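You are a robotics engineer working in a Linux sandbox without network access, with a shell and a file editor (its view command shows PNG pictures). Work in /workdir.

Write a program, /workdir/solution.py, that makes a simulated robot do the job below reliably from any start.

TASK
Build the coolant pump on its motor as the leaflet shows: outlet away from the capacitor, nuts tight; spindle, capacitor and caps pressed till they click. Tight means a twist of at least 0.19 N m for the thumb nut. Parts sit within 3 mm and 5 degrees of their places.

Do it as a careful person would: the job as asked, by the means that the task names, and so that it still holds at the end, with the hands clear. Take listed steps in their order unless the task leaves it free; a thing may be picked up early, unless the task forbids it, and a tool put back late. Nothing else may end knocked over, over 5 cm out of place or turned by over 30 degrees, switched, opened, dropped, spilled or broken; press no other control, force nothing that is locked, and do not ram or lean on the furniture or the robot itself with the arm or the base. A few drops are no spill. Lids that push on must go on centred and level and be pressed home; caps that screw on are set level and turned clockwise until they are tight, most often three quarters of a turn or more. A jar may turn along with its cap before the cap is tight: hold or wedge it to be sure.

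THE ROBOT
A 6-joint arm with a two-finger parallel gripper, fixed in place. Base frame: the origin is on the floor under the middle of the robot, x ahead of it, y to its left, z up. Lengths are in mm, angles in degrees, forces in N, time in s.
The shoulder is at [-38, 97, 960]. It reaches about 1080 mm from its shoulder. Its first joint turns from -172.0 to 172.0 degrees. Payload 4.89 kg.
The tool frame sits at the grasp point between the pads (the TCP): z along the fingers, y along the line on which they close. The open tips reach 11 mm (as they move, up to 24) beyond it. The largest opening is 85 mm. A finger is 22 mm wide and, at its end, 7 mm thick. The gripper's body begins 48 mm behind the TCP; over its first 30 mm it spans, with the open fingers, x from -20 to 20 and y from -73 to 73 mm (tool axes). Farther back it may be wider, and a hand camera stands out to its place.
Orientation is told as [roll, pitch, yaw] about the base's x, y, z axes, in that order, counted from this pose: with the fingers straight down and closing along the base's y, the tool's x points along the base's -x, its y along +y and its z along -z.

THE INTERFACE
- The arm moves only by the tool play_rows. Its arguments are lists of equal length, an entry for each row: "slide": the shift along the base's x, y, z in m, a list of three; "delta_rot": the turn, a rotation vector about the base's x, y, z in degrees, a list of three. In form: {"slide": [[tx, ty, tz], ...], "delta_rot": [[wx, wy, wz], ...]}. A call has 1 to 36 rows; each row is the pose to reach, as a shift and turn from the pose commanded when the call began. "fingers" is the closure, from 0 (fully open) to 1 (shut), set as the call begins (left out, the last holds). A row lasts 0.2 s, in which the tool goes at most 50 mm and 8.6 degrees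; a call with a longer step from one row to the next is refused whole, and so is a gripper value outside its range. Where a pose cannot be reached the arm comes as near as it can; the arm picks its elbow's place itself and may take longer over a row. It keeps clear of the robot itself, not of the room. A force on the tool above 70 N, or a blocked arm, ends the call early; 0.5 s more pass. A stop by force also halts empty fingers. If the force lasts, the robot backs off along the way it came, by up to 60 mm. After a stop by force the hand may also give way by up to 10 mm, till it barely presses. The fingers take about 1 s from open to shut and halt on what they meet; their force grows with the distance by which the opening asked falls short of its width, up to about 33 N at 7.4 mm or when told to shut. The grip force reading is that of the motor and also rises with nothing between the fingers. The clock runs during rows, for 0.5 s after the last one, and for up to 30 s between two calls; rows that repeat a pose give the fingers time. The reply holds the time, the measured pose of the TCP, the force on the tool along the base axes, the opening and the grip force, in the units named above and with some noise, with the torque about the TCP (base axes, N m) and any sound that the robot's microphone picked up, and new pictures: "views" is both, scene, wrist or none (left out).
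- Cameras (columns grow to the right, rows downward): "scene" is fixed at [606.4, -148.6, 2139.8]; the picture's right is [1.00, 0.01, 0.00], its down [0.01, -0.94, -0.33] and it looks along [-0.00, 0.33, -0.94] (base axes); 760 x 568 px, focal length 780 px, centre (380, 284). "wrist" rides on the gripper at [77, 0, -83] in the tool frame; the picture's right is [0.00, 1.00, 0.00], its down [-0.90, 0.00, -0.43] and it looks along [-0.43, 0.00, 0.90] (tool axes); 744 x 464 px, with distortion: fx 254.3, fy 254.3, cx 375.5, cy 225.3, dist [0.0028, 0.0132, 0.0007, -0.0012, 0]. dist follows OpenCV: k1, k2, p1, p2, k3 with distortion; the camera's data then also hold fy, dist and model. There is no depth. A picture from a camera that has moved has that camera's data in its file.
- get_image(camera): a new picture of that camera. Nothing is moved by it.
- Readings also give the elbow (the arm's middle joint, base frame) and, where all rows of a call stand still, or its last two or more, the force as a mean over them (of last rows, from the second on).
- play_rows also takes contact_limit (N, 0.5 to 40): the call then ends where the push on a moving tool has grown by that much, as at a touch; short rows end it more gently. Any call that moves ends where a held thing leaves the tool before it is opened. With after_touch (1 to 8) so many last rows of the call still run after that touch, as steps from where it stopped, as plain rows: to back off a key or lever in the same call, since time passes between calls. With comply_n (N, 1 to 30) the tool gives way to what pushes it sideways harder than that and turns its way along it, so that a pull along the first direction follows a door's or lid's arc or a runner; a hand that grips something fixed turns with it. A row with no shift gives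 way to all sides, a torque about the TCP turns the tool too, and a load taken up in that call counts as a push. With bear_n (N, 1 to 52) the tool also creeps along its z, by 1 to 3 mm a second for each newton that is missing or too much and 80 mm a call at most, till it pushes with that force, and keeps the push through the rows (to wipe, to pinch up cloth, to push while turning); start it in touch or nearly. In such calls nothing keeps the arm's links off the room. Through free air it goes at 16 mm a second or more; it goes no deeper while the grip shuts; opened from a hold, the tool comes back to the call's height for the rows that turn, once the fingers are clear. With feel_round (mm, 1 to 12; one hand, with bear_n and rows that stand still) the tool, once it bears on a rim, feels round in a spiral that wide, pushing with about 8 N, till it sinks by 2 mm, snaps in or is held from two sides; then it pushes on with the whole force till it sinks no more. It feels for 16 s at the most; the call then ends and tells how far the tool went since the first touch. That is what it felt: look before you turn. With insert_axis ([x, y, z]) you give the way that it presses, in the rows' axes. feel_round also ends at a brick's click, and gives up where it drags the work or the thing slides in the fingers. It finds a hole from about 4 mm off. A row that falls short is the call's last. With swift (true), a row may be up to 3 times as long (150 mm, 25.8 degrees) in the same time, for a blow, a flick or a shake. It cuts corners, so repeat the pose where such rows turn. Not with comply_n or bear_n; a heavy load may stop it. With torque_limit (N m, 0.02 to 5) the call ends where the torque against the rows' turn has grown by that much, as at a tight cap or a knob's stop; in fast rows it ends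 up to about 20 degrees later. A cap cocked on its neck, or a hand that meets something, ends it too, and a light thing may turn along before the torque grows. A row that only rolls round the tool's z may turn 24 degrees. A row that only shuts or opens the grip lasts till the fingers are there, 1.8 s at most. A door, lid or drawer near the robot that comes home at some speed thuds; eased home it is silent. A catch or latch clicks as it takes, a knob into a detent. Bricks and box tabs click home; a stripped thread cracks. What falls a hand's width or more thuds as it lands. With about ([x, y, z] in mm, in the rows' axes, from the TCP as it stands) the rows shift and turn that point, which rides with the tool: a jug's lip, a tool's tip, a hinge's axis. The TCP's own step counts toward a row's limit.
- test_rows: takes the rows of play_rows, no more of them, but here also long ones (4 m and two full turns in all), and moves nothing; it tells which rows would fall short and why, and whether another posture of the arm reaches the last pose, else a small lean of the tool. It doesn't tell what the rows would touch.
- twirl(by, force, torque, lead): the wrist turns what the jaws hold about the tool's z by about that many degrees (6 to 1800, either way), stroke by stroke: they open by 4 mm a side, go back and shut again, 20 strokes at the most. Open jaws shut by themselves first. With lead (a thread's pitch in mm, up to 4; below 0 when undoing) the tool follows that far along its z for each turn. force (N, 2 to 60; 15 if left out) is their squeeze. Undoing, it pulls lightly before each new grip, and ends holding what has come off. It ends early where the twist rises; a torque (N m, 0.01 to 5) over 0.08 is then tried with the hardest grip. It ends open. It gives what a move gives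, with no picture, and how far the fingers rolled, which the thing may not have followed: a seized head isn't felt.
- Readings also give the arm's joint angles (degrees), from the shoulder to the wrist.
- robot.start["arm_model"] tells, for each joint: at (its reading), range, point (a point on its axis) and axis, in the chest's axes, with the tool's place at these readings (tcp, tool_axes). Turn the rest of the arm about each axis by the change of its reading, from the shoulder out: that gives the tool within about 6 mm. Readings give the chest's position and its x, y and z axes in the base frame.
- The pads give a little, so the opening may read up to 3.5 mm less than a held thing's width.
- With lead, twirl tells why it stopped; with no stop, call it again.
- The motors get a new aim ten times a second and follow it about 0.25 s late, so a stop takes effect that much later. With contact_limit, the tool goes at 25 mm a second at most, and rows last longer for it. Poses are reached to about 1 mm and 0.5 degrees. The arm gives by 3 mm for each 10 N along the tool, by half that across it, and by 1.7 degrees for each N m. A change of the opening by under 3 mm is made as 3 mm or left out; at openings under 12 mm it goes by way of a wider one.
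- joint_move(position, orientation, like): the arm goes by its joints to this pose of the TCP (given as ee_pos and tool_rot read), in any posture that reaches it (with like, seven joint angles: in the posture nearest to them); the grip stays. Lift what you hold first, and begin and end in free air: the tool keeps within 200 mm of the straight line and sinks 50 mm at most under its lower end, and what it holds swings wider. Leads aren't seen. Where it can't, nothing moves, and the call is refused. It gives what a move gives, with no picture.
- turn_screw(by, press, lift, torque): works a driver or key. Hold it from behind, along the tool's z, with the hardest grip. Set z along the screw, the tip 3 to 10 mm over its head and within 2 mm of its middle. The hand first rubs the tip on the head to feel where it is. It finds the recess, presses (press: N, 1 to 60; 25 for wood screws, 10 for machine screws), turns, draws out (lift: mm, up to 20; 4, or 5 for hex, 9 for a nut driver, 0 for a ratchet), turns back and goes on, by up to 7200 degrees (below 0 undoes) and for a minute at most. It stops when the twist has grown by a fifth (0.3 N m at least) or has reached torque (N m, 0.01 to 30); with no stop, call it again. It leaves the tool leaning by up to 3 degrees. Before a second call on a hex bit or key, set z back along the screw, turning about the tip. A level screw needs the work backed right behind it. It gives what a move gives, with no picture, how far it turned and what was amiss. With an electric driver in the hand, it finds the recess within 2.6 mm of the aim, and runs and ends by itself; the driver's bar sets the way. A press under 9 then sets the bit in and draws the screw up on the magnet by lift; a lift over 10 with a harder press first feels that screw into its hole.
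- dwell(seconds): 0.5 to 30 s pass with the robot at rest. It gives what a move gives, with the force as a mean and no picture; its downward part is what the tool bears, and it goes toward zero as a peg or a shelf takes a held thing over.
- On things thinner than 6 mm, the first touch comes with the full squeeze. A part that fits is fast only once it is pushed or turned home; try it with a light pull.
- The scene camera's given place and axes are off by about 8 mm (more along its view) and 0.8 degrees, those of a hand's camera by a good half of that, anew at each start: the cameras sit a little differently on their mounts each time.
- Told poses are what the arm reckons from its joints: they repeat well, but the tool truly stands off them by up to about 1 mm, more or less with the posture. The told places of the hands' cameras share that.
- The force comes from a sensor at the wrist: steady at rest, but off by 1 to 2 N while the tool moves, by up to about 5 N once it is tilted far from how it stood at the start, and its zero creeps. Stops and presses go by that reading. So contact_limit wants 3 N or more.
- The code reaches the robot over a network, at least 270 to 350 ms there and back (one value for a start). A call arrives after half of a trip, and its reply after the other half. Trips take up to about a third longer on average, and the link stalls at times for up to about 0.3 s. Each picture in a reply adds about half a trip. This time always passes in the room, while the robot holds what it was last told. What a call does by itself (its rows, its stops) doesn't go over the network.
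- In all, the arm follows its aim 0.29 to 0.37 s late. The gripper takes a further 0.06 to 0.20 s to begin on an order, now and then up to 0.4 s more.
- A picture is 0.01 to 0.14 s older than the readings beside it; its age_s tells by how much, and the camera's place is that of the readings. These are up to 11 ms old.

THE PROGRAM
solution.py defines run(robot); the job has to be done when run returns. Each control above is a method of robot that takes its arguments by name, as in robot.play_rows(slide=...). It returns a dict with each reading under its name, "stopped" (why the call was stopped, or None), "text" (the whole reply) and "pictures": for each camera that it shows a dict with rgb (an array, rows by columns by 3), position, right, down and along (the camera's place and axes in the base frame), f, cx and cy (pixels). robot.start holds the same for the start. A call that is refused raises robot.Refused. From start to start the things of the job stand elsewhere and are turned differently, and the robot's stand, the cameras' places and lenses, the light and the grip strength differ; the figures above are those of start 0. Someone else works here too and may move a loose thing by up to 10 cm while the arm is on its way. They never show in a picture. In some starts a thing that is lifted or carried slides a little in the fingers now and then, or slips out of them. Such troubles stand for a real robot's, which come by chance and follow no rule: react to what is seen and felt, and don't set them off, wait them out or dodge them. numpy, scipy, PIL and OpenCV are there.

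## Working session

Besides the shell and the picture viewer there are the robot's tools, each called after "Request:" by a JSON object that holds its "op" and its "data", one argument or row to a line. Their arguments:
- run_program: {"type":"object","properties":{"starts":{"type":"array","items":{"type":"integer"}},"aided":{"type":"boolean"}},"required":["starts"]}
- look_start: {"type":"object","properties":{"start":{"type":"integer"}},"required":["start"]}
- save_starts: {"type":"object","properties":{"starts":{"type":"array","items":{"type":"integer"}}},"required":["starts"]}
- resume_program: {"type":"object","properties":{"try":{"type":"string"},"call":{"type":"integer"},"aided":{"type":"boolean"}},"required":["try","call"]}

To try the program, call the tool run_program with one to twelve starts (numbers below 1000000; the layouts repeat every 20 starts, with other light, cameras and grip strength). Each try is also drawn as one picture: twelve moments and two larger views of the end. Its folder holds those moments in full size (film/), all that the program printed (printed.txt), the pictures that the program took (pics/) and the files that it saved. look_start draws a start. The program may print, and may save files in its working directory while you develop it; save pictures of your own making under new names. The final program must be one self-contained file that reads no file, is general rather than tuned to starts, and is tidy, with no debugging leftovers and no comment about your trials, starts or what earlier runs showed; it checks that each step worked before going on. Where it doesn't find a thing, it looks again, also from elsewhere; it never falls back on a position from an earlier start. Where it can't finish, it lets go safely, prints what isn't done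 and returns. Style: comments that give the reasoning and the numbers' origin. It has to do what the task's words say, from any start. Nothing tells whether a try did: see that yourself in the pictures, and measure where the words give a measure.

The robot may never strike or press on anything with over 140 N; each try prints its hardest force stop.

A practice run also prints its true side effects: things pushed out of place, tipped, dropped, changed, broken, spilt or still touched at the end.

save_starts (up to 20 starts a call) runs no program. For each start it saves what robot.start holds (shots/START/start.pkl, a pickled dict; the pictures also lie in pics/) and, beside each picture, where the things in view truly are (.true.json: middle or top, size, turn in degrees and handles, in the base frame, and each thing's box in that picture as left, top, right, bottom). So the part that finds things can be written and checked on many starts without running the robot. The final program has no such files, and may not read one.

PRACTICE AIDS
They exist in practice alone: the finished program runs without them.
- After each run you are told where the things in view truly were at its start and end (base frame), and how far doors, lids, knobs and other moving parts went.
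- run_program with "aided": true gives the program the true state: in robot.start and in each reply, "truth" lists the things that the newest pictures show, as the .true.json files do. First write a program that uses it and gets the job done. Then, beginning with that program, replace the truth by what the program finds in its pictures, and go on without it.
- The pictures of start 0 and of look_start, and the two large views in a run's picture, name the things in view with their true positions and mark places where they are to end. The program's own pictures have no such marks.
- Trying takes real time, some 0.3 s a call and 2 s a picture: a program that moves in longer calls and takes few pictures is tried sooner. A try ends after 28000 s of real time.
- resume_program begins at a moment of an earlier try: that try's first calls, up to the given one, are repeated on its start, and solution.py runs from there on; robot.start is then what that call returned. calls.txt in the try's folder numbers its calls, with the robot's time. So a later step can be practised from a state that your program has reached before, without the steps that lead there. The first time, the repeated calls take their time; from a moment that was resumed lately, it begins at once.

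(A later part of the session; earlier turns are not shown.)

```bash
cd /workdir && cat src/f_arm.py src/g_scout.py
```

```text
# ---------------------------------------------------------------------------
# The arm
# ---------------------------------------------------------------------------

DOWN = np.diag([-1.0, 1.0, -1.0, 1.0])      # the tool's axes at roll, pitch and yaw 0
OPEN = 85.0
STIFFNESS = 2.6     # N for each mm that the arm gives along the tool


class Trouble(Exception):
    """A step did not work; it may be tried again."""


class NoWay(Trouble):
    """A move was not begun, as it would leave the arm's reach or meet something."""


def pointing_down(yaw, place=(0, 0, 0)):
    return shift(*place) @ turn(yaw * Z) @ DOWN


def lean_and_yaw(T):
    """Splits the tool's orientation into a lean (a level rotation vector) after a yaw."""
    swing = unit(np.cross(-Z, T[:3, 2])) * angle(-Z, T[:3, 2])
    return swing, heading(-(turn(-swing) @ T)[:3, 0])


class Kinematics:
    """The arm's joints, to tell beforehand what it reaches and where its links will be."""

    def __init__(self, start):
        model = start["arm_model"]
        chest = pose(np.array(start["chest axes"]).T, start["chest position"])
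        self.real = [i for i, axis in enumerate(model["axis"]) if norm(axis) > 0.5]
        self.points = apply(chest, model["point"])[self.real]
        self.axes = unit(np.array(model["axis"])[self.real] @ chest[:3, :3].T)
        self.zero = np.array(model["at"], float)[self.real]
        self.tool = chest @ pose(np.array(model["tool_axes"]).T, model["tcp"])
        # With the upper arm leaning back by over 17 degrees, or the elbow bent by over 157, the arm meets the robot's
        # body. The model is good to 6 mm, which a nearly straight elbow turns into 14 degrees.
        self.limits = np.array(model["range"], float)[self.real] + (6, -6)
        self.limits[1, 0], self.limits[2] = -14.5, (15.0, 154.0)

    def forward(self, q):
        T, points, axes = np.eye(4), [], []
        for point, axis, change in zip(self.points, self.axes, q - self.zero):
            points.append(T[:3, :3] @ point + T[:3, 3])
            axes.append(T[:3, :3] @ axis)
            step = turn(axis * change)
            step[:3, 3] = point - step[:3, :3] @ point
            T = T @ step
        return T @ self.tool, np.array(points), np.array(axes)

    def excess(self, q):
        """How far the joints are out of their ranges."""
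        return float(np.max(np.maximum(np.maximum(self.limits[:, 0] - q, q - self.limits[:, 1]), 0)))

    def solve(self, T, q=None, leeway=0.0):
        """Joint angles for the pose, near q or else in the arm's working posture; None if one of them is out of
        its range by more than the leeway."""
        free = q is None
        if free:
            first = self.zero[0] + wrap(heading(T[:3, 3] - self.points[0]) - heading(self.tool[:3, 3] - self.points[0]))
            q = np.array([first, 30.0, 80.0, 110.0, 90.0, wrap(first - lean_and_yaw(T)[1])])
        for _ in range(25):
            now, points, axes = self.forward(q)
            error = np.r_[T[:3, 3] - now[:3, 3], 300 * cv2.Rodrigues(T[:3, :3] @ now[:3, :3].T)[0].ravel()]
            if norm(error) < 0.3:
                q = np.r_[q[:5], wrap(q[5]) if free else q[5]]
                return q if self.excess(q) <= leeway else None
            J = np.c_[np.cross(axes, now[:3, 3] - points), 300 * axes].T
            step = np.degrees(np.linalg.solve(J.T @ J + 25 * np.eye(6), J.T @ error))
            q = q + step * min(1.0, 25 / np.abs(step).max())
        return None

    def links(self, q):
        """Centres and radii of balls that hold the forearm, the three wrist joints and the gripper's base."""
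        T, points, _ = self.forward(q)
        base, wrist = apply(T, [(0, 0, -112), (0, 0, -242)])
        chain = [(base, wrist, 42, 1.2), (wrist, points[4], 50, 1.25), (points[4], points[3], 50, 1.2),
                 (points[3], points[2], 52, 0.8)]
        balls = [(a + k * (b - a), radius) for a, b, radius, beyond in chain for k in np.linspace(0, beyond, 8)]
        return np.array([c for c, _ in balls]), np.array([r for _, r in balls], float)


class Arm:
    """Plays rows. They count from the pose that was last commanded, so that pose is kept here as aim."""

    def __init__(self, robot):
        self.robot, self.reply = robot, robot.start
        self.kinematics = Kinematics(robot.start)
        self.aim = self.pose
        self.clicked = False        # set when a click is heard

    @property
    def pose(self):
        rotation = Rotation.from_euler("xyz", self.reply["tool_rot"], degrees=True).as_matrix()
        return pose(rotation, self.reply["ee_pos"]) @ DOWN

    @property
    def width(self):
        return float(self.reply["gripper_width"])

    @property
    def force(self):
        return np.array(self.reply.get("mean force", self.reply["wrist_force"]), float)

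    @property
    def joints(self):
        return np.array(self.reply["joint angles"], float)[self.kinematics.real]

    def reaches(self, T):
        return self.kinematics.solve(T) is not None

    def outward(self, place):
        """The level way from the first joint's axis to that place."""
        return (place - self.kinematics.points[0]) * (1, 1, 0)

    def within_reach(self, T):
        """The pose, brought towards the middle of the arm's reach (600 mm out) by as much as it takes."""
        out = self.outward(T[:3, 3])
        way = unit(out) * np.sign(600 - norm(out))
        return next((P for P in (moved(T, d * way) for d in range(0, 200, 10)) if self.reaches(P)), T)

    def call(self, control, **arguments):
        """Any control; the aim is then taken to be where the tool is. Gives the reason of a stop, or ""."""
        try:
            self.reply = getattr(self.robot, control)(**arguments)
        except self.robot.Refused as refusal:
            raise Trouble(f"a move was refused: {refusal}") from None
        self.aim = self.pose
        heard = [line for line in self.reply["text"].splitlines() if line.startswith("heard")]
        self.clicked |= any("snap" in line or "click" in line for line in heard)
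        if "left the tool" in (self.reply["stopped"] or ""):
            raise Trouble("the part slipped out of the fingers")
        return self.reply["stopped"] or ""

    def play(self, poses, **options):
        """One call of rows. True if a touch ended it."""
        start = self.aim
        stop = self.call("play_rows", slide=[((T - start)[:3, 3] / 1000).tolist() for T in poses],
                         delta_rot=[turn_between(start, T).tolist() for T in poses], **options)
        if "as much as was asked" in stop:
            # The commanded pose stays on the rows' line, at the point that the tool got to.
            line = [blend(A, B, k) for A, B in zip([start] + poses, poses) for k in np.linspace(0, 1, 30)]
            self.aim = min(line, key=lambda T: norm((T - self.pose)[:3, 3]) + norm(turn_between(T, self.pose)))
            return True
        if stop or "out of reach" in self.reply["text"]:
            raise Trouble("the arm did not get there: " + (stop or "out of reach"))
        self.aim = poses[-1]
        return False

    def follow(self, poses, last=None, **options):
        """Any number of rows, ending at rest, with the further options last for the last call. True at a touch."""
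        # A row may go 50 mm and 8.6 degrees.
        poses = [T for A, B in zip([self.aim] + poses + poses[-1:], poses + poses[-1:] * 2) for T in steps_between(A, B, 49, 8.5)]
        while poses:
            # A call has 36 rows at most, and a rotation vector tells no more than half a turn.
            turned = np.cumsum([norm(turn_between(A, B)) for A, B in zip([self.aim] + poses, poses[:36])])
            count = int(np.sum(turned < 170))
            rows, poses = poses[:count], poses[count:]
            if self.play(rows, **options, **({} if poses else last or {})):
                return True
        return False

    def slide(self, T, step=10.0, **options):
        """Go straight to the pose in rows of so many mm."""
        return self.follow(steps_between(self.aim, T, step, 4.0), **options)

    def settle(self, T):
        """Go to a pose close by, in free air. The arm keeps within 0.6 mm of its aim; beyond that the aim as
        reckoned here has drifted, and is set right."""
        for _ in range(2):
            self.slide(T, 3.0)
            if norm((self.pose - T)[:3, 3]) < 0.8 and norm(turn_between(self.pose, T)) < 0.4:
                return
            self.aim = blend(self.aim, self.pose, 0.8)
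        self.slide(T, 3.0)

    def set_fingers(self, width, **options):
        self.play([self.aim] * 3, fingers=float(np.clip(1 - width / OPEN, 0, 1)), **options)

    def route(self, corners):
        """Eased rows from corner to corner, as a list of legs of (pose, joints); None if it leaves the reach.
        The tool turns the way round that keeps the last joint in its range."""
        q, legs, leeway = self.joints, [], self.kinematics.excess(self.joints) + 3
        for A, B in zip(corners, corners[1:]):
            goal = self.kinematics.solve(B)
            if goal is None:
                return None
            (lean_a, yaw_a), (lean_b, yaw_b) = lean_and_yaw(A), lean_and_yaw(B)
            about = (goal[0] - goal[5]) - (q[0] - q[5])
            spin, way = about + wrap(yaw_b - yaw_a - about), (B - A)[:3, 3]
            # Easing makes the longest row 1.57 times the mean one.
            nearest = min(norm(self.outward(A[:3, 3])), norm(self.outward(B[:3, 3])), 480)
            count = int(np.ceil(max(norm(way) / 27, (abs(spin) + norm(lean_b - lean_a)) / 5.2, 2)))
            legs.append([])
            for k in (1 - np.cos(np.pi * np.arange(1, count + 1) / count)) / 2:
                out = self.outward(A[:3, 3] + k * way)
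                place = A[:3, 3] + k * way + unit(out) * max(nearest - norm(out), 0)       # round the robot's body
                T = moved(turn(lean_a + k * (lean_b - lean_a)) @ pointing_down(yaw_a + k * spin), place)
                q = self.kinematics.solve(T, q, leeway)
                if q is None:
                    return None
                legs[-1].append((T, q))
        return legs


# ---------------------------------------------------------------------------
# Moving about over the bench and looking at it
# ---------------------------------------------------------------------------

COMFORT = 12.0                  # a gap beyond which more room is of no use


def gaps(points, room, things):
    """How near the points come to the bench and to each solid of the things, less the room that they need."""
    found = [(points[:, 2] - room).min() - BENCH]
    for thing in things:
        near = np.linalg.norm(points - thing.middle, axis=1) - room < thing.shape.radius + thing.doubt + 2 * COMFORT
        if near.any():
            local = apply(inverse(thing.pose), points[near])
            found += [(solid.distance(local) - room[near]).min() - thing.doubt for solid in thing.shape.solids]
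    return np.array(found)


def crowding(found):
    return float(np.sum(np.maximum(1 - found / COMFORT, 0) ** 2))


def way_out(T):
    """The steepest way up that runs along the pads."""
    return unit(Z - T[2, 1] * T[:3, 1])


class Scout:
    """Moves the hand in free air, and keeps the picture of the bench up to date."""

    def __init__(self, robot):
        self.arm, self.bench = Arm(robot), Bench()
        self.lens = Lens(robot.start["pictures"]["wrist"])
        self.base = self.arm.kinematics.points[0] * (1, 1, 0)
        self.held = None            # the part in the hand; its pose is in the tool frame
        self.calibrated = False
        self.overview = None        # the pictures of the last survey, as long as nothing has been handled since

    def facing(self, place):
        """The yaw at which the last joint is in the middle of its range, and the camera on the robot's side."""
        return heading(place - self.base)

    def twist(self, T):
        """How far the tool's yaw is from that."""
        return abs(wrap(lean_and_yaw(T)[1] - self.facing(T[:3, 3])))

    def body(self, T, width, joints=None, loaded=True):
        """Points on the hand at pose T, on the links behind it and on what it holds, and the room that each needs."""
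        points, room = hand_points(round(width))
        pieces = [(apply(T, points), room)]
        if joints is not None:
            pieces.append(self.arm.kinematics.links(joints))
        if self.held and loaded:
            pieces.append((apply(T @ self.held.pose, self.held.shape.hull), np.zeros(len(self.held.shape.hull))))
        return np.vstack([p for p, _ in pieces]), np.concatenate([room for _, room in pieces])

    def clearance(self, T, width, things, loaded=True):
        """The gaps round the arm with the tool at T; one far below 0 if it does not reach there."""
        joints = self.arm.kinematics.solve(T)
        return np.array([-1e3]) if joints is None else gaps(*self.body(T, width, joints, loaded), things)

    @property
    def ceiling(self):
        """The level above which nothing is met that someone could have moved into the way."""
        return BENCH + self.bench.pump.shape.height + 20 if self.bench.leaflet else SURVEY_HEIGHT - 30

    def lowest(self, T):
        return self.body(T, self.arm.width)[0][:, 2].min()

    def lowered(self, rows, floor):
        """The rows of a way, let down towards the floor till the hand is 45 mm over the mat or 20 mm over a thing,
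        with 30 mm more round the pump. The less a part falls if it slips out, the less far it rolls."""
        pump, heights = self.bench.pump, []
        things = self.bench.others(pump) + [Thing(pump.shape, pump.pose, 30.0)]
        for P, joints in rows:
            points, room = self.body(P, self.arm.width, joints)
            heights.append(P[2, 3])
            for z in np.arange(P[2, 3] - 10, floor, -10):
                found = gaps(points + (z - P[2, 3]) * Z, room, things)
                if found[0] < 45 or found.min() < 20 or not self.arm.reaches(moved(P, (z - P[2, 3]) * Z)):
                    break
                heights[-1] = z
        # Each row stays as high as its neighbours, so that the way between them is clear too.
        poses = [moved(P, min(z - P[2, 3], 0) * Z) for (P, _), z in zip(rows, ndimage.maximum_filter1d(heights, 3))]
        return [B for A, B in zip([self.arm.aim] + poses, poses[:-1]) if norm(A - B) > 0.05] + [rows[-1][0]]

    def goto(self, T, **last):
        """Go to a pose in free air: straight if it is near, else up, over everything and down.
        Under the ceiling the hand goes slowly and stops at a touch."""
        arm, start, things = self.arm, self.arm.aim, self.bench.others()
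        over = max(self.ceiling + P[2, 3] - self.lowest(P) for P in (start, T))
        ways = [[start, T]] if norm((T - start)[:2, 3]) < 130 and norm(turn_between(start, T)) < 20 else []
        ways += [[start, *(arm.within_reach(moved(P, max(over + more - P[2, 3], 0) * Z)) for P in (start, T)), T]
                 for more in (2, 50, 100)]
        for corners in ways:
            legs = arm.route([A for A, B in zip(corners, corners[1:]) if norm(A - B) > 0.01] + [T])
            if legs is not None:
                # The first leg leads away from whatever the hand is at, and only has to come no nearer to it.
                least = [min(gaps(*self.body(start, arm.width, arm.joints), things).min() - 1, 2)] + [2] * 2
                if all(gaps(*self.body(P, arm.width, q), things).min() > gap
                       for leg, gap in zip(legs, least) for P, q in leg):
                    break
        else:
            raise NoWay("there is no clear way for the arm")
        rows, fast, slow = sum(legs, []), [], []
        for P in self.lowered(rows, min(start[2, 3], T[2, 3])) if self.held and legs[1:] else [P for P, _ in rows]:
            way = (P - (fast[-1] if fast else start))[:3, 3]
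            rising = not self.held and way[2] > norm(way[:2]) - 1e-6 and P[2, 3] < over
            (fast if not slow and (rising or self.lowest(P) > self.ceiling - 15) else slow).append(P)
        if fast or not slow:
            arm.follow(fast or [T], last=None if slow else last)
        if slow and arm.follow(slow, last=last, contact_limit=10):
            raise Trouble("the hand touched something on its way")

    def retreat(self):
        """Draw the hand out of whatever it is at and, if it is empty, up to the ceiling."""
        arm = self.arm
        for way, most in ((way_out(arm.aim), 45), (Z, 0 if self.held else np.inf)):
            rise = min(self.ceiling - self.lowest(arm.aim), most)
            if rise > 1 and arm.slide(arm.within_reach(moved(arm.aim, rise * way)), 5.0, contact_limit=15):
                raise Trouble("the hand touched something on its way up")

    def view(self):
        """The picture that came with the last reply."""
        view = View(self.arm.reply, self.lens)
        if self.held:
            view.held = Thing(self.held.shape, view.tool @ self.held.pose)
        return view

    def look(self, T):
        self.goto(T, views="wrist")
        return self.view()

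    def looks(self, poses):
        """Pictures from those of the poses to which there is a way."""
        views = []
        for T in poses:
            with contextlib.suppress(NoWay):
                views.append(self.look(T))
        return views

    def tour(self, radii=(480, 720), apart=22, height=SURVEY_HEIGHT):
        """Pictures from stations so many degrees apart on arcs about the robot, wherever the mat is under them."""
        first = self.facing(self.arm.aim[:3, 3])
        stations = [pointing_down(a, self.base + radius * level(a) + height * Z)
                    for a in first + span(110, apart) for radius in radii]
        stations, views = [T for T in stations if self.arm.reaches(T)], []
        margin = 50 if self.held else -50       # a part is not carried out over the floor
        while useful := [k for k, T in enumerate(stations) if self.bench.inside(T[:3, 3]) > margin]:
            views += self.looks([stations.pop(min(useful, key=lambda k: norm(stations[k] - self.arm.aim)))])
            if views and not self.bench.leaflet:        # the first tour also has to find the mat
                if self.bench.outline is None:
                    self.lens.balance(views[-1:])
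                self.bench.find_mat(views)
        if self.bench.outline is None or len(views) < 3:
            raise Trouble("the bench is not seen")
        return views

    def pump_views(self):
        """Pictures of the pump from six sides."""
        over = apply(self.bench.pump.pose, (self.bench.pump.shape.height + 56) * Z)
        poses = [shift(*over) @ turn((self.facing(over) + yaw) * Z) @ turn(tilt * Y) @ DOWN
                 for yaw, tilt in ((-95, 0), (-35, -25), (10, 25), (55, -25), (115, 0), (10, 0))]
        return self.looks(T for T in poses if self.clearance(T, self.arm.width, self.bench.large).min() > COMFORT)

    def calibrate(self):
        """Fit the camera's mount together with the motor's pose."""
        pump, mount = self.bench.pump, self.lens.mount
        for _ in range(3):
            over = apply(pump.pose, (STUD_TOP + 96) * Z)
            self.bench.follow_pump([self.look(pointing_down(self.facing(over), over))], least=0.2)
            views = self.pump_views()
            T = refine(pump.shape, pump.pose, views, (8, 8, 2, 0, 0, 3), (12, 10, 8, 6, 4, 3, 2, 1.5, 1.5),
                       calibrate=True)
            # Each picture has to agree, or the motor was moved between two of them.
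            if len(views) > 3 and min(match(pump.shape, T, [view])[0] for view in views) > 0.4:
                pump.pose, self.calibrated = T, True
                return
            self.lens.mount = mount
        raise Trouble("the camera could not be calibrated on the motor")

    def survey(self, missing):
        """Find everything anew; a part of the missing shape may be anywhere."""
        bench, views = self.bench, self.tour()
        bench.boards, bench.parts = [], []
        bench.find_pump(views, not self.calibrated)
        bench.find_boards(views)
        bench.find_leaflet(views, self.base)
        if not self.calibrated:
            self.calibrate()
            bench.find_mat(views)
            bench.find_boards(views)
            bench.find_leaflet(views, self.base)
        bench.find_all(views, missing)
        self.overview = views

    def close_views(self, thing, ends=False):
        """Three pictures of a thing from as near as there is room for: two from the sides, one from above it.
        With ends, the first two look at the ends of a lying thing, from 45 degrees."""
        things, top = self.bench.others(), np.r_[thing.middle[:2], apply(thing.pose, thing.shape.hull)[:, 2].max()]
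        probe, aside, choices = apply(thing.pose, thing.shape.hull[::7]), 135 if ends else 55, []
        for height, yaw in itertools.product(np.array((35, 70, 120, 180)) + thing.shape.radius, span(150, 30)):
            over = pointing_down(self.facing(top) + yaw, top)
            cost = height / 60 + abs(yaw) / 200 + 5 * ends * abs(over[:3, 0] @ thing.pose[:3, 2])
            if cost < min((c for c, _ in choices), default=np.inf):
                poses = []
                for offset in ((-35, -aside, -height), (-35, aside, -height), (0, 0, -height)):
                    wish = over @ shift(*offset)
                    poses.append(self.arm.within_reach(wish))
                    eye = (poses[-1] @ self.lens.mount)[:3, 3]
                    hidden = np.any([other.hides(probe, eye) for other in things if other is not thing], 0)
                    gap = self.clearance(poses[-1], self.arm.width, things).min()
                    cost += norm(wish - poses[-1]) / 60 + 3 * np.mean(hidden) + 100 * (gap < COMFORT)
                choices.append((cost, poses))
        return self.looks(min(choices, key=lambda choice: choice[0])[1])
```

```bash
cd /workdir && cat src/h_handler.py
```

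```text
# ---------------------------------------------------------------------------
# Finding a part, picking it up and setting it down
# ---------------------------------------------------------------------------

# How far the tool may tilt about the line on which it closes before the hand meets the bench: with the camera
# underneath, and with the camera on top. Between the two, a part can be turned by a right angle in one move.
TILTS = (-41.0, 59.0)
TIGHT = -1.2        # the least gap round a grip; a known thing's doubt of 1 mm may be used up, as the hand feels its way
# The leans at which a part may be set down, and what each costs. From 12 and 100 degrees it tips over by itself.
RESTS = {0: 0.0, 12: 0.8, 90: 5.0, 100: 5.7, 180: 10.0}
# The spindle does not stay standing, and lying on the mat it cannot be taken steeply enough to go between the studs.
# So it is leant on the edge of a board, which it then crosses 34 mm from its foot.
RAMP = 74
SPINDLE_RESTS = {RAMP: 4.0, 93: 10.0}
TIP_PLACES = grid(span(9, 1.5), (0,), np.arange(-9, 3, 0.5))       # of the pads' ends, from the middle of a band


def opening(shape):
    """A part's place is known to about 1.5 mm; this leaves 3.7 mm on either side."""
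    return shape.grip + 7.4


def tilt_of(T):
    return float(np.degrees(np.arctan2(T[2, 0], -T[2, 2])))


def straight_grip(part):
    """The tool's pose in the part's frame, coming along its axis. Only on a post can the tips go under its foot."""
    shape = part.shape
    tips = shape.tips if part.stock else max(shape.tips, 0.7)
    return shift(0, shape.offset, tips + fingertip(shape.grip)) @ DOWN


def slanted_grip(part, spun, band, slant, rest, things):
    """The same for a tool that leans against the part's axis, and how deep the band then lies in the pads: as deep as
    the things round it allow, and the ground in the orientation rest, in which it is to be set down. The pads keep
    1.2 mm off those unless the part is thin."""
    shape, tips = part.shape, TIP_PLACES
    frame = spun @ shift(0, shape.offset, np.mean(band)) @ turn(slant * Y)
    line = apply(turn(-slant * Y), np.outer(np.linspace(*band, 7) - np.mean(band), Z)) - tips[:, None]
    depth = np.minimum(11 - np.abs(line[..., 0]), line[..., 2]).clip(-1, 5).mean(1)
    sides = np.outer((-1, 1), (opening(shape) / 2, opening(shape) / 2 + 7.5)).ravel()
    pads = apply(frame, tips[:, None] + grid(span(11, 5.5), sides, (0, 9))).reshape(-1, 3)
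    room = apply(part.pose, pads)[:, 2] - BENCH
    if rest is not None:
        room = np.minimum(room, apply(rest @ inverse(spun), pads)[:, 2] - apply(rest, shape.hull)[:, 2].min())
    for thing in things:
        T = inverse(thing.pose) @ part.pose
        for solid in thing.shape.solids:
            if solid.distance(apply(T, [frame[:3, 3]]))[0] < opening(shape) / 2 + 30:
                room = np.minimum(room, solid.distance(apply(T, pads)) - thing.doubt + 1)
    room = room.reshape(len(tips), -1).min(1)
    depth[room < (-0.1 if shape.thin else 1.2)] = -np.inf
    best = np.argmax(depth + np.minimum(room, 5) / 10 + (tips[:, 2] - np.abs(tips[:, 0])) / 50)
    return frame @ shift(*tips[best]) @ shift(z=fingertip(shape.grip)) @ DOWN, depth[best]


class Handler(Scout):
    def __init__(self, robot):
        super().__init__(robot)
        self.grasp = None       # the held part's pose in the tool frame when the fingers closed
        self.grasp_tilt = 0.0   # the tool's tilt then; at that tilt the part can rest again
        self.missed = []        # tool poses at which a grip has failed
        self.fell = None        # the spot of the mat over which the part in hand was lost

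    def inspect(self, part):
        """Look closely at a part, and put what is there in its stead. Gives that, or None."""
        bench, views = self.bench, self.close_views(part)
        # Whatever else was taken to be right there may be a second guess at the same thing.
        bench.parts = [other for other in bench.parts if other is not part
                       and norm((other.middle - part.middle)[:2]) > (3 if other.stock else 0.8 * part.shape.radius)]
        if part.stock and bench.confirm_stock(part, views):
            bench.parts.append(part)
            return part
        alike = [shape for shape in dict.fromkeys(bench.wanted) if shape.looks_like(part.shape)]
        found = bench.identify(alike, part.middle, views, bench.others())
        if not part.stock and not (found and found.sure):
            wider = bench.identify(alike, part.middle, views, bench.others(), 30, toppled=part.shape.radius > 40)
            found = max(filter(None, [found, wider]), key=lambda thing: thing.evidence, default=None)
        if found and found.shape is CAP and abs(lean(found.pose) - 90) < 40:     # from above, its ends look alike
            bench.parts.append(found)
            ends = self.close_views(found, ends=True)
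            bench.parts.remove(found)
            found = bench.identify([CAP], found.middle, ends, bench.others(), 6)
        bench.parts += [found] if found else []
        # This also finds neighbours that have come since the survey, and a part that was moved a little way.
        bench.find_parts(views, part.middle, 70 if found else 130)
        return found

    def leads(self, shape, first):
        """Things that may be a part of that shape, each place once: those that are known, and then whatever is
        turned up by ever slower searches."""
        bench, seen = self.bench, []

        def fresh(things, most):
            for _ in range(most):
                # What lies over 1020 mm out is beyond every grip.
                left = [thing for thing in things() if all(norm(thing.middle - place) > 6 for place in seen)
                        and norm(self.arm.outward(thing.middle)) < 1020]
                if left:
                    seen.append(left[0].middle)
                    yield left[0]

        def known():
            return sorted([part for part in bench.parts + bench.stock() if part.shape is shape],
                          key=lambda part: (part is not first, not (part.sure or part.stock), part not in bench.parts,
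                                            norm(part.middle - bench.pump.middle)))

        def alike(sure):
            return [part for part in bench.parts if part.shape.looks_like(shape) and not part.stock and part.sure == sure]

        def combed(views, centre, half, count):
            yield from fresh(known, 4)
            yield from fresh(bench.comb(shape, views, centre, half, count).copy, 3)

        yield from fresh(known, 6)
        if not self.overview:
            self.survey(shape)
            yield from fresh(known, 6)
        yield from fresh(lambda: alike(False), 4)
        if self.fell is not None:
            views = self.close_views(Thing(shape, resting(shape, np.eye(4), self.fell)))
            bench.find_parts(views, self.fell, 130)
            yield from combed(views, self.fell, 130, 6)
        yield from combed(self.pump_views(), bench.pump.middle, 150, 8)
        yield from combed(self.overview, *bench.whole(), 20)
        yield from fresh(lambda: alike(True), 6)
        views = self.tour((420, 570, 720, 860), 14, BENCH + 190)
        bench.find_all(views, shape)
        yield from combed(views, *bench.whole(), 20)

    def find(self, shape, first=None):
        """A loose part of that shape, as seen from close by. One that fits the pictures badly, or at which two grips
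        have failed, may be a mistake, and is only taken if there is no other."""
        doubtful = []
        for lead in self.leads(shape, first):
            part = self.inspect(lead)
            if part and part.shape is shape:
                misses = sum(norm(T[:3, 3] - part.middle) < shape.radius + 25 for T in self.missed)
                if misses < 2 and (part.sure or part.stock or lead is first):
                    return part
                doubtful.append((misses - part.evidence / shape.radius, part))
        for _, lead in sorted(doubtful, key=lambda entry: entry[0]):
            if (part := self.inspect(lead)) and part.shape is shape:
                return part
        raise Trouble(f"no {shape.name} is to be seen")

    def grips(self, part, slants, goal=None):
        """The grips that leave room, as (cost, grip, tilt), the best first. At that tilt of the tool, the part
        leans by the goal; with no goal it is not set down."""
        things, shape, found = self.bench.others(part), part.shape, []
        level_spin = heading(apply(inverse(pose(part.pose[:3, :3], 0)), Z))
        bands = shape.bands[:1 if goal in (None, RAMP) else None]
        for spin, slant, band in itertools.product(level_spin + np.arange(0, 360, 12), slants, bands):
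            spun = turn(spin * Z)
            T = part.pose @ spun @ turn(slant * Y) @ DOWN
            tilts = [tilt_of(T)] + ([] if goal is None else [slant + goal * np.sign(tilt_of(T) - slant + 1e-6)])
            if abs(T[2, 1]) > 0.42 or min(tilts) < TILTS[0] or max(tilts) > TILTS[1]:
                continue
            if goal is None and slant == 0 and lean(part.pose) < 20:
                grip, depth = spun @ straight_grip(part), 5.0
            else:
                rest = None if goal is None else turn((tilts[1] - slant) * Y)
                grip, depth = slanted_grip(part, spun, band, slant, rest, things)
                if depth <= 0 or distance_to(shape.solids, inverse(grip), hand_points(round(shape.grip))[0]).min() < -1:
                    continue
            T = part.pose @ grip
            room = self.clearance(T, opening(shape), things, loaded=False)
            if room.min() > TIGHT and self.arm.reaches(moved(T, 50 * way_out(T))):
                again = sum(norm((T - M)[:3, 3]) < 12 and angle(T[:3, 0], M[:3, 0]) < 40 for M in self.missed)
                cost = (crowding(room) + 2 * max(0.5 - room.min(), 0) + (5 - depth) / 2 + 3 * max(1.5 - depth, 0)
                        + 4 * abs(T[2, 1]) + sum(max(tilt / most for most in TILTS) ** 4 for tilt in tilts)
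                        + (slant / 50) ** 2 * (goal is None or shape is not SPINDLE) + 2 * again + self.twist(T) / 400)
                found.append((cost, grip, None if goal is None else tilts[1]))
        return sorted(found, key=lambda entry: entry[0])

    def drag(self, part):
        """Where no grip has room, press on the part with the shut fingertips and draw it 40 mm into the open."""
        arm, things, found = self.arm, self.bench.others(part), []
        points = apply(part.pose, part.shape.core[0])
        top = points[np.argmax(points[:, 2] - np.linalg.norm((points - part.middle)[:, :2], axis=1) / 2)]
        for way, across in itertools.product(range(0, 360, 20), (0, 90, 180, 270)):
            T = pointing_down(way + across, top + fingertip(0) * Z)
            if all(self.clearance(moved(T, d * level(way)), 0, things).min() > 0 for d in (0, 20, 40)):
                cost = sum(crowding(gaps(points + d * level(way), np.zeros(len(points)), things)) for d in (5, 15, 30))
                cost += max(130 - self.bench.inside(top + 40 * level(way)), 0) / 30 + self.twist(T) / 200
                found.append((cost + across % 180 / 200, way, T))
        if not found:
            raise Trouble(f"there is no way to take hold of the {part.shape.name}")
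        _, way, T = min(found, key=lambda entry: entry[0])
        arm.set_fingers(0)
        self.goto(moved(T, 25 * Z))
        if arm.slide(moved(T, -6 * Z), 1.5, contact_limit=3):
            arm.slide(moved(arm.aim, -5 / STIFFNESS * Z))
            arm.slide(moved(arm.aim, 40 * level(way)), 3.0, contact_limit=15)
        self.overview, part.pose = None, moved(part.pose, 25 * level(way))
        self.retreat()
        arm.set_fingers(opening(part.shape))

    def pick(self, part, grip):
        arm, bench, shape = self.arm, self.bench, part.shape
        T = part.pose @ grip
        up, width = way_out(T), opening(shape)
        self.missed.append(T)
        arm.set_fingers(width)
        view = self.look(moved(T, 45 * up))
        share, evidence = match(shape, part.pose, [view], bench.others(part))
        if evidence > -np.inf and share < 0.45 * part.share:
            raise Trouble(f"the {shape.name} has been moved")
        arm.settle(moved(T, 32 * up))
        sink = 3.5 if shape.thin and not part.stock else 0.0
        if arm.slide(moved(T, -sink * up), 2.0 if sink else 3.0, contact_limit=4):
            if (arm.pose - T)[:3, 3] @ up > 2.5:
                raise Trouble(f"the fingers met something beside the {shape.name}")
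            arm.slide(moved(arm.aim, (fingertip(shape.grip) - fingertip(width) - 0.3) * up))     # closing tips advance
        arm.set_fingers(0)
        self.overview = None
        if not -4.5 < arm.width - shape.grip < 2.5:
            self.let_go(width)
            raise Trouble(f"the fingers did not close on the {shape.name}")
        # The pads centre the part between them and square it; along them it stays where it lay.
        error = inverse(arm.pose) @ T
        self.grasp = shift(error[0, 3], 0, error[2, 3]) @ turn(turn_between(np.eye(4), error) * Y) @ inverse(grip)
        self.held, self.grasp_tilt = Thing(shape, self.grasp), tilt_of(T)
        bench.parts = [other for other in bench.parts if other is not part]
        if arm.slide(moved(arm.aim, 45 * up), 5.0, last={"views": "wrist"}, contact_limit=25):
            arm.slide(T, 3.0, contact_limit=30)
            self.let_go(width)
            raise Trouble(f"the {shape.name} is caught on something")
        self.missed.pop()
        self.check_hold(self.view())

    @property
    def gripping(self):
        """The pads give, so the opening reads up to 3.5 mm under a part's width."""
        return bool(self.held) and -4.5 < self.arm.width - self.held.shape.grip < 2.5

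    def check_hold(self, view):
        """See how the part sits in the fingers. One picture tells that it has slid or turned along the pads, but
        not well enough to fit it so: it then has to be set down and taken again."""
        held, view.held = self.held, None
        shape, axes = held.shape, view.tool[:3, :3]
        if not self.gripping:
            raise Trouble(f"the {shape.name} is not in the fingers")

        def fitted(T, spread):
            T = refine(shape, T, [view], spread, (3, 2, 1.5, 1.5), axes)
            return match(shape, T, [view])[0], T

        held.share, T = fitted(view.tool @ self.grasp, (0.6, 0.2, 0.3, 0, 0.5, 1))
        pads, down = shift(z=fingertip(shape.grip) - 4), -way_out(view.tool)
        turned = [view.tool @ pads @ turn(a * Y) @ inverse(pads) @ self.grasp for a in span(24, 4)]
        slides = grid(np.arange(-3, 14, 0.6), (-1, 0, 1)) @ [down, np.cross(down, axes[:, 1])]
        share, slid = max((fitted(S, (0.6, 0.2, 0.6, 0, 2, 1)) for _, S in search(shape, turned, slides, [view])[:4]),
                          key=lambda fit: fit[0])
        log('slide', share - held.share)
        # The pads' own edges look like the thin grey spindle's, so it takes more to tell that this has slid.
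        firm = share - held.share < (0.35 if shape is SPINDLE else 0.14)
        view.held = Thing(shape, T if firm else slid)
        held.pose = inverse(view.tool) @ view.held.pose
        if not firm:
            self.grasp = held.pose
            raise Trouble(f"the {shape.name} has slid in the fingers")

    def let_go(self, width, **last):
        """Open the fingers to that width and draw them away."""
        arm = self.arm
        arm.set_fingers(width)
        self.held = None
        arm.slide(moved(arm.aim, 45 * way_out(arm.aim)), 6.0, **last)

    def free_places(self, tilt):
        """Tool poses with that tilt at which the held part rests on a free spot of the mat, the best first."""
        bench, held, things = self.bench, self.held, self.bench.others()
        plan = Plan(*bench.whole(), 15)
        inside = ndimage.distance_transform_edt(np.pad(plan.within(bench.outline), 1))[1:-1, 1:-1] * plan.cell
        spots, inside = plan.xy[inside > 60], inside[inside > 60]
        spots = np.c_[spots, np.full(len(spots), BENCH)]
        room = np.min([thing.distance(spots + 5 * Z) for thing in things], 0) - held.shape.radius
        # 580 mm out, the arm can tilt the tool every way. A part that is dropped near the edge rolls off the bench.
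        costs = (((np.linalg.norm(self.arm.outward(spots), axis=1) - 580) / 130) ** 2 - np.minimum(room, 70) / 25
                 + np.linalg.norm(spots - self.arm.aim[:3, 3], axis=1) / 250 + np.maximum(130 - inside, 0) / 30
                 + 100 * (room < 12))
        found = []
        while costs.min() < min((cost for cost, _ in found), default=50):
            k = costs.argmin()
            for yaw in range(0, 360, 30):
                T = turn(yaw * Z) @ turn(tilt * Y) @ DOWN
                T = resting(held.shape, T @ held.pose, spots[k]) @ inverse(held.pose)
                # The fingertips may reach a little under a thin part; then it is they that come to rest.
                room = self.clearance(moved(T, 4 * Z), opening(held.shape), things, loaded=False)
                if room.min() > 0 and self.arm.reaches(moved(T, 70 * Z)):
                    found.append((costs[k] + 2 * crowding(room[1:]), T))
            costs[np.linalg.norm(spots - spots[k], axis=1) < 35] = np.inf
        return [T for _, T in sorted(found, key=lambda entry: entry[0])]

    def ramps(self, tilt):
        """The same for the spindle that is to lean on a board, with room for the grip that takes it from there."""
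        held, things, found = self.held, self.bench.others(), []
        for board in self.bench.boards:
            corners = apply(board.pose, board.shape.solids[0].corners()[[0, 2, 6, 4]])
            for (a, b), k in itertools.product(zip(corners, np.roll(corners, 1, 0)), np.linspace(0.1, 0.9, 7)):
                inward, T = unit(board.pose[:3, 3] - (a + b) / 2), turn(tilt * Y) @ DOWN
                T = turn((heading(inward) - heading((T @ held.pose)[:3, 2])) * Z) @ T
                part = Thing(SPINDLE, resting(SPINDLE, T @ held.pose, a + k * (b - a) - 5 * inward))
                T, spot = part.pose @ inverse(held.pose), part.pose[:3, 3]
                room = self.clearance(T, opening(SPINDLE), things, loaded=False)
                free = min(thing.distance(apply(part.pose, SPINDLE.hull)).min() for thing in things if thing is not board)
                if room.min() > 0 and free > 12 and self.bench.inside(spot) > 40 and self.arm.reaches(moved(T, 50 * Z)):
                    found += [(cost + crowding(room) + norm(spot - self.arm.aim[:3, 3]) / 400, T)
                              for cost, *_ in self.grips(part, (-25, 25))[:1]]
        return [T for _, T in sorted(found, key=lambda entry: entry[0])]

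    def set_down(self, tilt, goal=None):
        """Set the held part on the mat with the tool at that tilt. Gives it as a thing."""
        arm, bench, shape = self.arm, self.bench, self.held.shape
        for _ in range(4):
            T = next(iter(goal == RAMP and self.ramps(tilt) or self.free_places(tilt)), None)
            if T is None:
                break
            spot = np.r_[apply(T @ self.held.pose, shape.middle)[:2], BENCH]
            # Until the spot has proved free and within reach it counts as taken, so that a new try goes elsewhere.
            taken = Thing(Shape("something", [Ring(shape.radius, 0, 40)]), shift(*spot))
            bench.parts.append(taken)
            view = self.look(moved(T, 50 * Z))
            ground = grid(*[span(shape.radius + 8, 2)] * 2, (0,))
            ground = spot + ground[np.linalg.norm(ground, axis=1) < shape.radius + 8]
            u, v = view.project(ground[view.shows(ground)]).round().astype(int).T
            if np.sum((view.colours[v, u] != MAT) & view.free(bench.boards)[v, u]) > 25:
                continue
            if arm.slide(moved(T, 20 * Z), 5.0, contact_limit=5):
                raise Trouble(f"the {shape.name} met something on its way down")
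            if not arm.slide(moved(T, -14 * Z), 1.5, contact_limit=3):
                raise Trouble(f"the {shape.name} did not come to rest on the mat")
            part = Thing(shape, resting(shape, arm.pose @ self.held.pose, spot), 3.0)
            arm.slide(moved(arm.aim, 0.5 * Z))
            self.let_go(opening(shape))
            bench.parts[bench.parts.index(taken)] = part
            return part
        raise Trouble(f"there is no room to set the {shape.name} down")
```

```bash
cd /workdir && cat src/i_job.py
```

```text
# ---------------------------------------------------------------------------
# The job
# ---------------------------------------------------------------------------

LOOSE, PUSH, CLICK, THREAD = range(4)       # kinds of fit


class Step:
    """A part and its place on the pump. Heights are those of the part's foot over the bench: it enters at entry,
    is let go at release and is home at seat. Where it needs a push, the fingertips give that, opened by tips."""

    def __init__(self, shape, fit, entry, seat, at=(0, 0), release=None, tips=0):
        self.shape, self.fit, self.entry, self.seat, self.at, self.tips = shape, fit, entry, seat, at, tips
        self.release = seat if release is None else release


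SPINDLE_TOP = 134.3
# The leaflet's order. The first washer and the seal are let go where the fingers can follow no farther, and fall
# into place; a nut rests on the top of its stud.
STEPS = ([Step(CAN, LOOSE, FLANGE, 74.0, tips=40),
          Step(SPINDLE, CLICK, 83.4, 77.4),
          Step(WASHER, LOOSE, SPINDLE_TOP, 86.5, release=117.0),
          Step(IMPELLER, PUSH, SPINDLE_TOP, 89.5, tips=11),
          Step(WASHER, LOOSE, SPINDLE_TOP, 125.8),
          Step(SEAL, LOOSE, SPINDLE_TOP, 110.0, release=128.5),
          Step(CASING, PUSH, STUD_TOP, FLANGE + 0.5)]
         + [Step(NUT, THREAD, STUD_TOP, FLANGE + LUG_TOP, at, release=152.0) for at in STUDS]
         + [Step(CAP, CLICK, FLANGE + PORT_TOP, 165.0, (x, 0)) for x in (0, OUTLET_X)]
         + [Step(CAPACITOR, CLICK, SOCKET_TOP, 80.0, (SOCKET_X, 0))])
# Where a part is offered again when it meets the rim. The fits have 0.7 to 1 mm of play.
PECKS = [0 * X] + [radius * level(a) for radius, turns in ((1.0, (0, 180, 90, 270)), (1.7, range(45, 405, 60)))
                   for a in turns]


class Fitter(Handler):
    def __init__(self, robot):
        super().__init__(robot)
        self.bench.wanted = [step.shape for step in STEPS]
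        self.built = MOTOR          # the pump with the parts that are done
        self.offered = False        # whether the step's part may be in its place on the pump
        self.fast = False           # whether it was felt to come home

    def expect(self, step, height):
        """Reckon with the step's part on the pump, at that height; None takes it off again."""
        solids = [] if height is None else [solid.shifted(*step.at, height) for solid in step.shape.solids]
        self.bench.pump.shape = Shape("pump", self.built.solids + solids, is_round=False)

    def place(self, step, height, spin=0.0):
        """The pose of the step's part at that height over its seat."""
        return self.bench.pump.pose @ shift(*step.at, height) @ turn(spin * Z)

    def foot(self, part):
        """The height over the bench of a part that has that pose in the tool frame."""
        return (inverse(self.bench.pump.pose) @ self.arm.pose @ part)[2, 3]

    def best_spin(self, step, grip, width, things, least):
        """The turn of the part about its axis that leaves the hand the most room at the pump, as (cost, spin)."""
        found = [(np.inf, None)]
        for spin in range(0, 360, 15) if step.shape.is_round or not width else (0,):
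            low, high = (self.place(step, z, spin) @ grip for z in (step.release + 3, self.ceiling - BENCH + 45))
            room = self.clearance(low, width, things, loaded=False)
            if room.min() > least and self.arm.reaches(high):
                found.append((crowding(room) + 2 * max(-room.min(), 0) + self.twist(low) / 400, spin))
        return min(found, key=lambda entry: entry[0])

    def direct_grip(self, step, part):
        """The best grip with which the part can go straight to the pump, as (cost, grip). The two long parts can
        be fitted with a slanted one."""
        things, width = self.bench.others(part), opening(part.shape)
        found = self.grips(part, span({SPINDLE: 30, CAPACITOR: 55}.get(part.shape, 0), 5))
        return min([(cost + self.best_spin(step, grip, width, things, 0)[0], grip) for cost, grip, _ in found[:8]],
                   key=lambda entry: entry[0], default=(np.inf, None))

    def fetch(self, step):
        """Get the part into the hand so that it can be fitted. One that lies on its side, upside down, cramped or
        at the end of the arm's reach is first set down better, turned by a right angle at a time."""
        part = None
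        for moves in range(6):
            part = self.find(step.shape, part)
            cost, grip = self.direct_grip(step, part)
            # A grip costs about 1 for each thing that the fingers come close to, and 3 for a slant.
            found = [(cost - 3, grip, None, None)]
            rests = SPINDLE_RESTS if step.shape is SPINDLE else {k: c for k, c in RESTS.items() if k < lean(part.pose) + 45}
            for goal, extra in rests.items() if cost > 4.5 + 2 * moves else ():
                if extra < min(entry[0] for entry in found):
                    found += [(c + extra, *rest, goal) for c, *rest in self.grips(part, span(180, 5), goal)[:1]]
            cost, grip, tilt, goal = min(found, key=lambda entry: entry[0])
            if cost == np.inf:
                self.drag(part)
                continue
            self.pick(part, grip)
            if goal is None:
                return
            part = self.set_down(tilt, goal)
        raise Trouble(f"the {step.shape.name} could not be set upright")

    def hover(self, step, grip, width):
        """Bring the hand to where the part, held by grip(), is 10 mm over its entry. The pump may be moved at any
        time, so it is found again from above everything, and from there. Gives the part's spin."""
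        bench = self.bench
        for _ in range(6):
            things = bench.others(bench.pump) + [Thing(self.built, bench.pump.pose, 1)]
            _, spin = self.best_spin(step, grip(), width, things, -1.5)
            if spin is None:
                raise Trouble("there is no room for the hand at the pump")
            T, before = self.place(step, step.entry + 10, spin) @ grip(), bench.pump.pose
            near = norm((T - self.arm.aim)[:2, 3]) < 60
            view = self.look(T if near else moved(T, max(self.ceiling - self.lowest(T), 30) * Z))
            if self.held:
                self.check_hold(view)
            bench.follow_pump([view])
            if near and norm((bench.pump.pose - before)[:3, 3]) < 3:
                return spin
        raise Trouble("the pump does not stay in its place")

    def insert(self, step):
        """Lower the held part into its place, as far as a grip can push it, and let go."""
        arm, held = self.arm, self.held
        self.offered, arm.clicked = True, False
        spin = self.hover(step, lambda: inverse(held.pose), opening(step.shape))
        push = 14 if step.fit in (PUSH, CLICK) else 4       # the pads hold about 20 N along the part
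        inside = max(step.entry - 3.5, step.release + 0.7)
        for peck in PECKS:
            arm.settle(moved(self.place(step, step.entry + 4, spin), peck) @ inverse(held.pose))
            for height, row in ((max(step.entry - 4, step.release), 1.0), (step.release, 2.0)):
                way = height - push / STIFFNESS - (inverse(self.bench.pump.pose) @ arm.aim @ held.pose)[2, 3]
                touched = way < -0.1 and arm.slide(moved(arm.aim, way * Z), row, contact_limit=push)
                log('lower', touched, self.foot(held.pose), arm.force, 'off', (inverse(self.place(step, 0)) @ arm.pose @ held.pose)[:2, 3], arm.clicked)
                if touched:
                    break
            if self.foot(held.pose) < inside or arm.clicked:
                break
        else:
            raise Trouble(f"the {step.shape.name} does not go in")
        self.expect(step, self.foot(held.pose) if step.fit in (PUSH, CLICK) else step.seat)
        if step.shape is NUT:
            self.tighten()
        if step.shape is SEAL:
            arm.slide(moved(arm.aim, 0.7 * Z))
        self.let_go(max(arm.width, opening(step.shape) - 2))

    def tighten(self):
        """Turn the nut between the fingers till it is tight. The studs have a pitch of 1.25 mm, and a nut goes down
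        by 8 mm. The twist asked for lies above the task's 0.19 N m by twice the noise of its reading."""
        for _ in range(5):
            stop = self.arm.call("twirl", by=1440, torque=0.25, lead=1.25, force=20)
            log('twirl', stop, self.arm.reply['fingers rolled'], self.foot(np.eye(4)), self.arm.reply['moment'])
            if stop:
                break
        self.fast = "rose to the torque" in stop

    def retighten(self, step, nut):
        """Take hold of a nut that is on its stud, and tighten it."""
        grip, height = straight_grip(nut), nut.pose[2, 3] - self.bench.pump.pose[2, 3]
        self.arm.set_fingers(opening(NUT))
        spin = self.hover(step, lambda: grip, opening(NUT))
        if self.arm.slide(self.place(step, height, spin) @ grip, 3.0, contact_limit=4):
            raise Trouble("the fingers met something beside the nut")
        self.tighten()
        self.let_go(self.arm.width)

    def press(self, step):
        """Push the part home with the fingertips, harder each time. Push fits take up to 45 N."""
        arm = self.arm
        grip = shift(z=step.shape.height + fingertip(step.tips)) @ DOWN
        arm.set_fingers(step.tips)
        spin = self.hover(step, lambda: grip, step.tips)

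        def lower(depth, row, limit):
            return arm.slide(self.place(step, step.seat - depth, spin) @ grip, row, contact_limit=limit)

        self.offered = lower(6, 2.0, 4)         # if the tips meet nothing, the part is not there
        log('press touch', self.offered, self.foot(inverse(grip)))
        # A stop comes 0.3 s late, which adds 4 N for each mm of a row.
        for force, row in ((22, 1.0), (34, 1.5), (40, 3.0), (40, 3.0)) if self.offered else ():
            hit = lower((force + 4 * row) / STIFFNESS, row, force)
            log('push', hit, force, self.foot(inverse(grip)), arm.force, arm.width, arm.clicked)
            arm.slide(moved(arm.pose, 2 * Z), 5.0)
            lower(6, 1.0, 4)
            log('pressed', self.foot(inverse(grip)))
            # A part that clicks lies only 1 mm higher before it does; without the sound, only the full force tells.
            self.fast = self.foot(inverse(grip)) < step.seat + 2 and (step.fit != CLICK or force == 40)
            if self.fast or step.fit == CLICK and arm.clicked:
                break
        self.expect(step, self.foot(inverse(grip)) if self.offered else None)
        # Under the push, open tips may have closed in on the spindle.
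        self.let_go(step.tips and step.tips + 9)

    def centre_seal(self):
        """The seal is as wide as the can's flange under it, so closing the fingers on both, along the pump's
        two axes, slides it off the lip on which it has caught."""
        arm = self.arm
        arm.set_fingers(CAN.grip + 16)
        for spin in (0, 90):
            low = [self.bench.pump.pose @ shift(z=FLANGE + 3 + fingertip(CAN.grip)) @ turn((spin + half) * Z) @ DOWN
                   for half in (0, 180)]
            T = min(low, key=self.twist)
            self.goto(moved(T, 55 * Z))
            if arm.slide(T, 3.0, contact_limit=4):
                raise Trouble("the fingers met something beside the seal")
            arm.set_fingers(CAN.grip - 1)
            self.let_go(CAN.grip + 16)
        self.fast = True

    def locate(self, step):
        """The step's part as two pictures show it on the pump, from the side and from above; None if it is not there."""
        bench, shape = self.bench, step.shape
        for _ in range(3):
            top = apply(self.place(step, max(step.entry + shape.height, bench.pump.shape.height) + 45), 0 * Z)
            yaw = lean_and_yaw(self.arm.aim)[1] if tilt_of(self.arm.aim) < 10 else self.facing(top)
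            views = [self.look(self.arm.within_reach(pointing_down(yaw, top) @ shift(*offset)))
                     for offset in ((0, 20, 0), (-70, -20, 0))]
            before = bench.pump.pose
            bench.follow_pump(views)
            if norm((bench.pump.pose - before)[:3, 3]) < 3:
                break
        others = [Thing(self.built, bench.pump.pose)]
        poses = [self.place(step, z) for z in np.arange(step.seat, step.entry + 4, 3.0)]
        aside = span(8 if shape is SEAL else 2, 1)
        poses = [T for _, T in search(shape, poses, grid(aside, aside, span(1, 1)), views, others)[:3]]
        if shape is SEAL:       # the can under it has edges just like its own, so it is sought by its colour too
            poses.append(max((moved(self.place(step, step.seat + z), (x, y, 0))
                              for x, y, z in grid(span(10, 2), span(10, 2), (0, 3, 7))),
                             key=lambda T: own_colour(shape, T, views, others)))
        poses += [refine(shape, T, views, (1, 1, 2, 2, 2, 1), (3, 2, 1.5, 1.5), others=others) for T in poses]
        part = Thing(shape, max(poses, key=lambda T: match(shape, T, views, others)[1] + (shape is SEAL)
                                * 500 * own_colour(shape, T, views, others)))
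        part.share, colour = match(shape, part.pose, views, others)[0], own_colour(shape, part.pose, views, others)
        log('locate', (inverse(self.place(step, step.seat)) @ part.pose)[:3, 3], lean(part.pose), part.share, colour)
        # Colour tells most parts from the pump. Those that are grey like it have to be felt as well, in any case.
        there = colour > 0.4 and part.share > 0.2
        self.expect(step, part.pose[2, 3] - bench.pump.pose[2, 3] if there else None)
        return part if there else None

    def finish(self, step, part):
        """Do what the part on the pump still needs. True if that is nothing."""
        off = (inverse(self.place(step, step.seat)) @ part.pose)[:3, 3]
        # In shares of the 3 mm and 5 degrees that are allowed. Pictures tell that to about a third, and touch better.
        astray = max(norm(off[:2]) / 3, abs(off[2]) / 3, lean(part.pose) / 5)
        if astray < (1.4 if self.fast or step.fit == CLICK and self.arm.clicked else 0.75 * (step.fit == LOOSE)):
            return True
        if step.shape is WASHER:        # it is on the spindle; if it has stuck there, the next part takes it along
            return True
        if step.shape is SEAL:
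            self.centre_seal()
        elif step.shape is NUT:
            self.retighten(step, part)
        else:
            self.press(step)
        return False

    def recover(self, step, again):
        """Get clear of whatever has gone wrong, set down what is still held, and look at everything anew.
        If that has failed once, the looking comes first."""
        if not self.gripping:
            if self.held:
                self.fell = np.r_[apply(self.arm.pose @ self.held.pose, step.shape.middle)[:2], BENCH]
            self.held = None
            self.arm.set_fingers(self.arm.width + 4)
        self.retreat()
        if self.held:
            if again:
                self.survey(step.shape)
            self.set_down(self.grasp_tilt)
        self.survey(step.shape)

    def do(self, step):
        """Fit one part, and see that it is in its place."""
        self.fast, self.offered, self.fell, self.missed = False, False, None, []
        troubles, mends, lost = 0, 0, int(self.bench.pump is None)
        while troubles < 10 and mends < 5:
            try:
                if lost:
                    self.recover(step, lost > 1)
                    lost = 0
                elif self.held:
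                    self.insert(step)
                elif self.offered and (part := self.locate(step)):
                    if self.finish(step, part):
                        self.expect(step, step.seat)
                        self.built = self.bench.pump.shape
                        self.bench.wanted.remove(step.shape)
                        return
                    mends += 1
                else:
                    troubles += self.offered
                    self.fast = self.offered = False
                    self.fetch(step)
            except (Trouble, ValueError) as trouble:        # a ValueError: pictures that left nothing to fit
                print(f"{step.shape.name}: {trouble}")
                log('TROUBLE', repr(trouble))
                troubles, lost = troubles + 1, lost + 1
        raise Trouble(f"the {step.shape.name} could not be fitted")

    def stand_clear(self):
        """Put down what is still held, on the mat if there is a way, and take the hand up out of the work."""
        arm = self.arm
        with contextlib.suppress(Trouble, ValueError):
            if self.gripping:
                self.retreat()
                self.set_down(self.grasp_tilt)
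        with contextlib.suppress(Trouble):
            if self.gripping:
                arm.slide(moved(arm.aim, (BENCH - self.lowest(arm.aim) - 5) * Z), 3.0, contact_limit=3)
        with contextlib.suppress(Trouble):
            self.held = None
            arm.set_fingers(arm.width + 8)
            self.retreat()
            arm.slide(arm.within_reach(moved(arm.aim, max(SURVEY_HEIGHT - arm.aim[2, 3], 0) * Z)))


def run(robot):
    fitter = Fitter(robot)
    try:
        for step in STEPS:
            fitter.do(step)
        print("The pump is built.")
    except Trouble as trouble:
        print(f"Stopped: {trouble}. Not fitted: {', '.join(shape.name for shape in fitter.bench.wanted)}.")
    finally:
        fitter.stand_clear()
```

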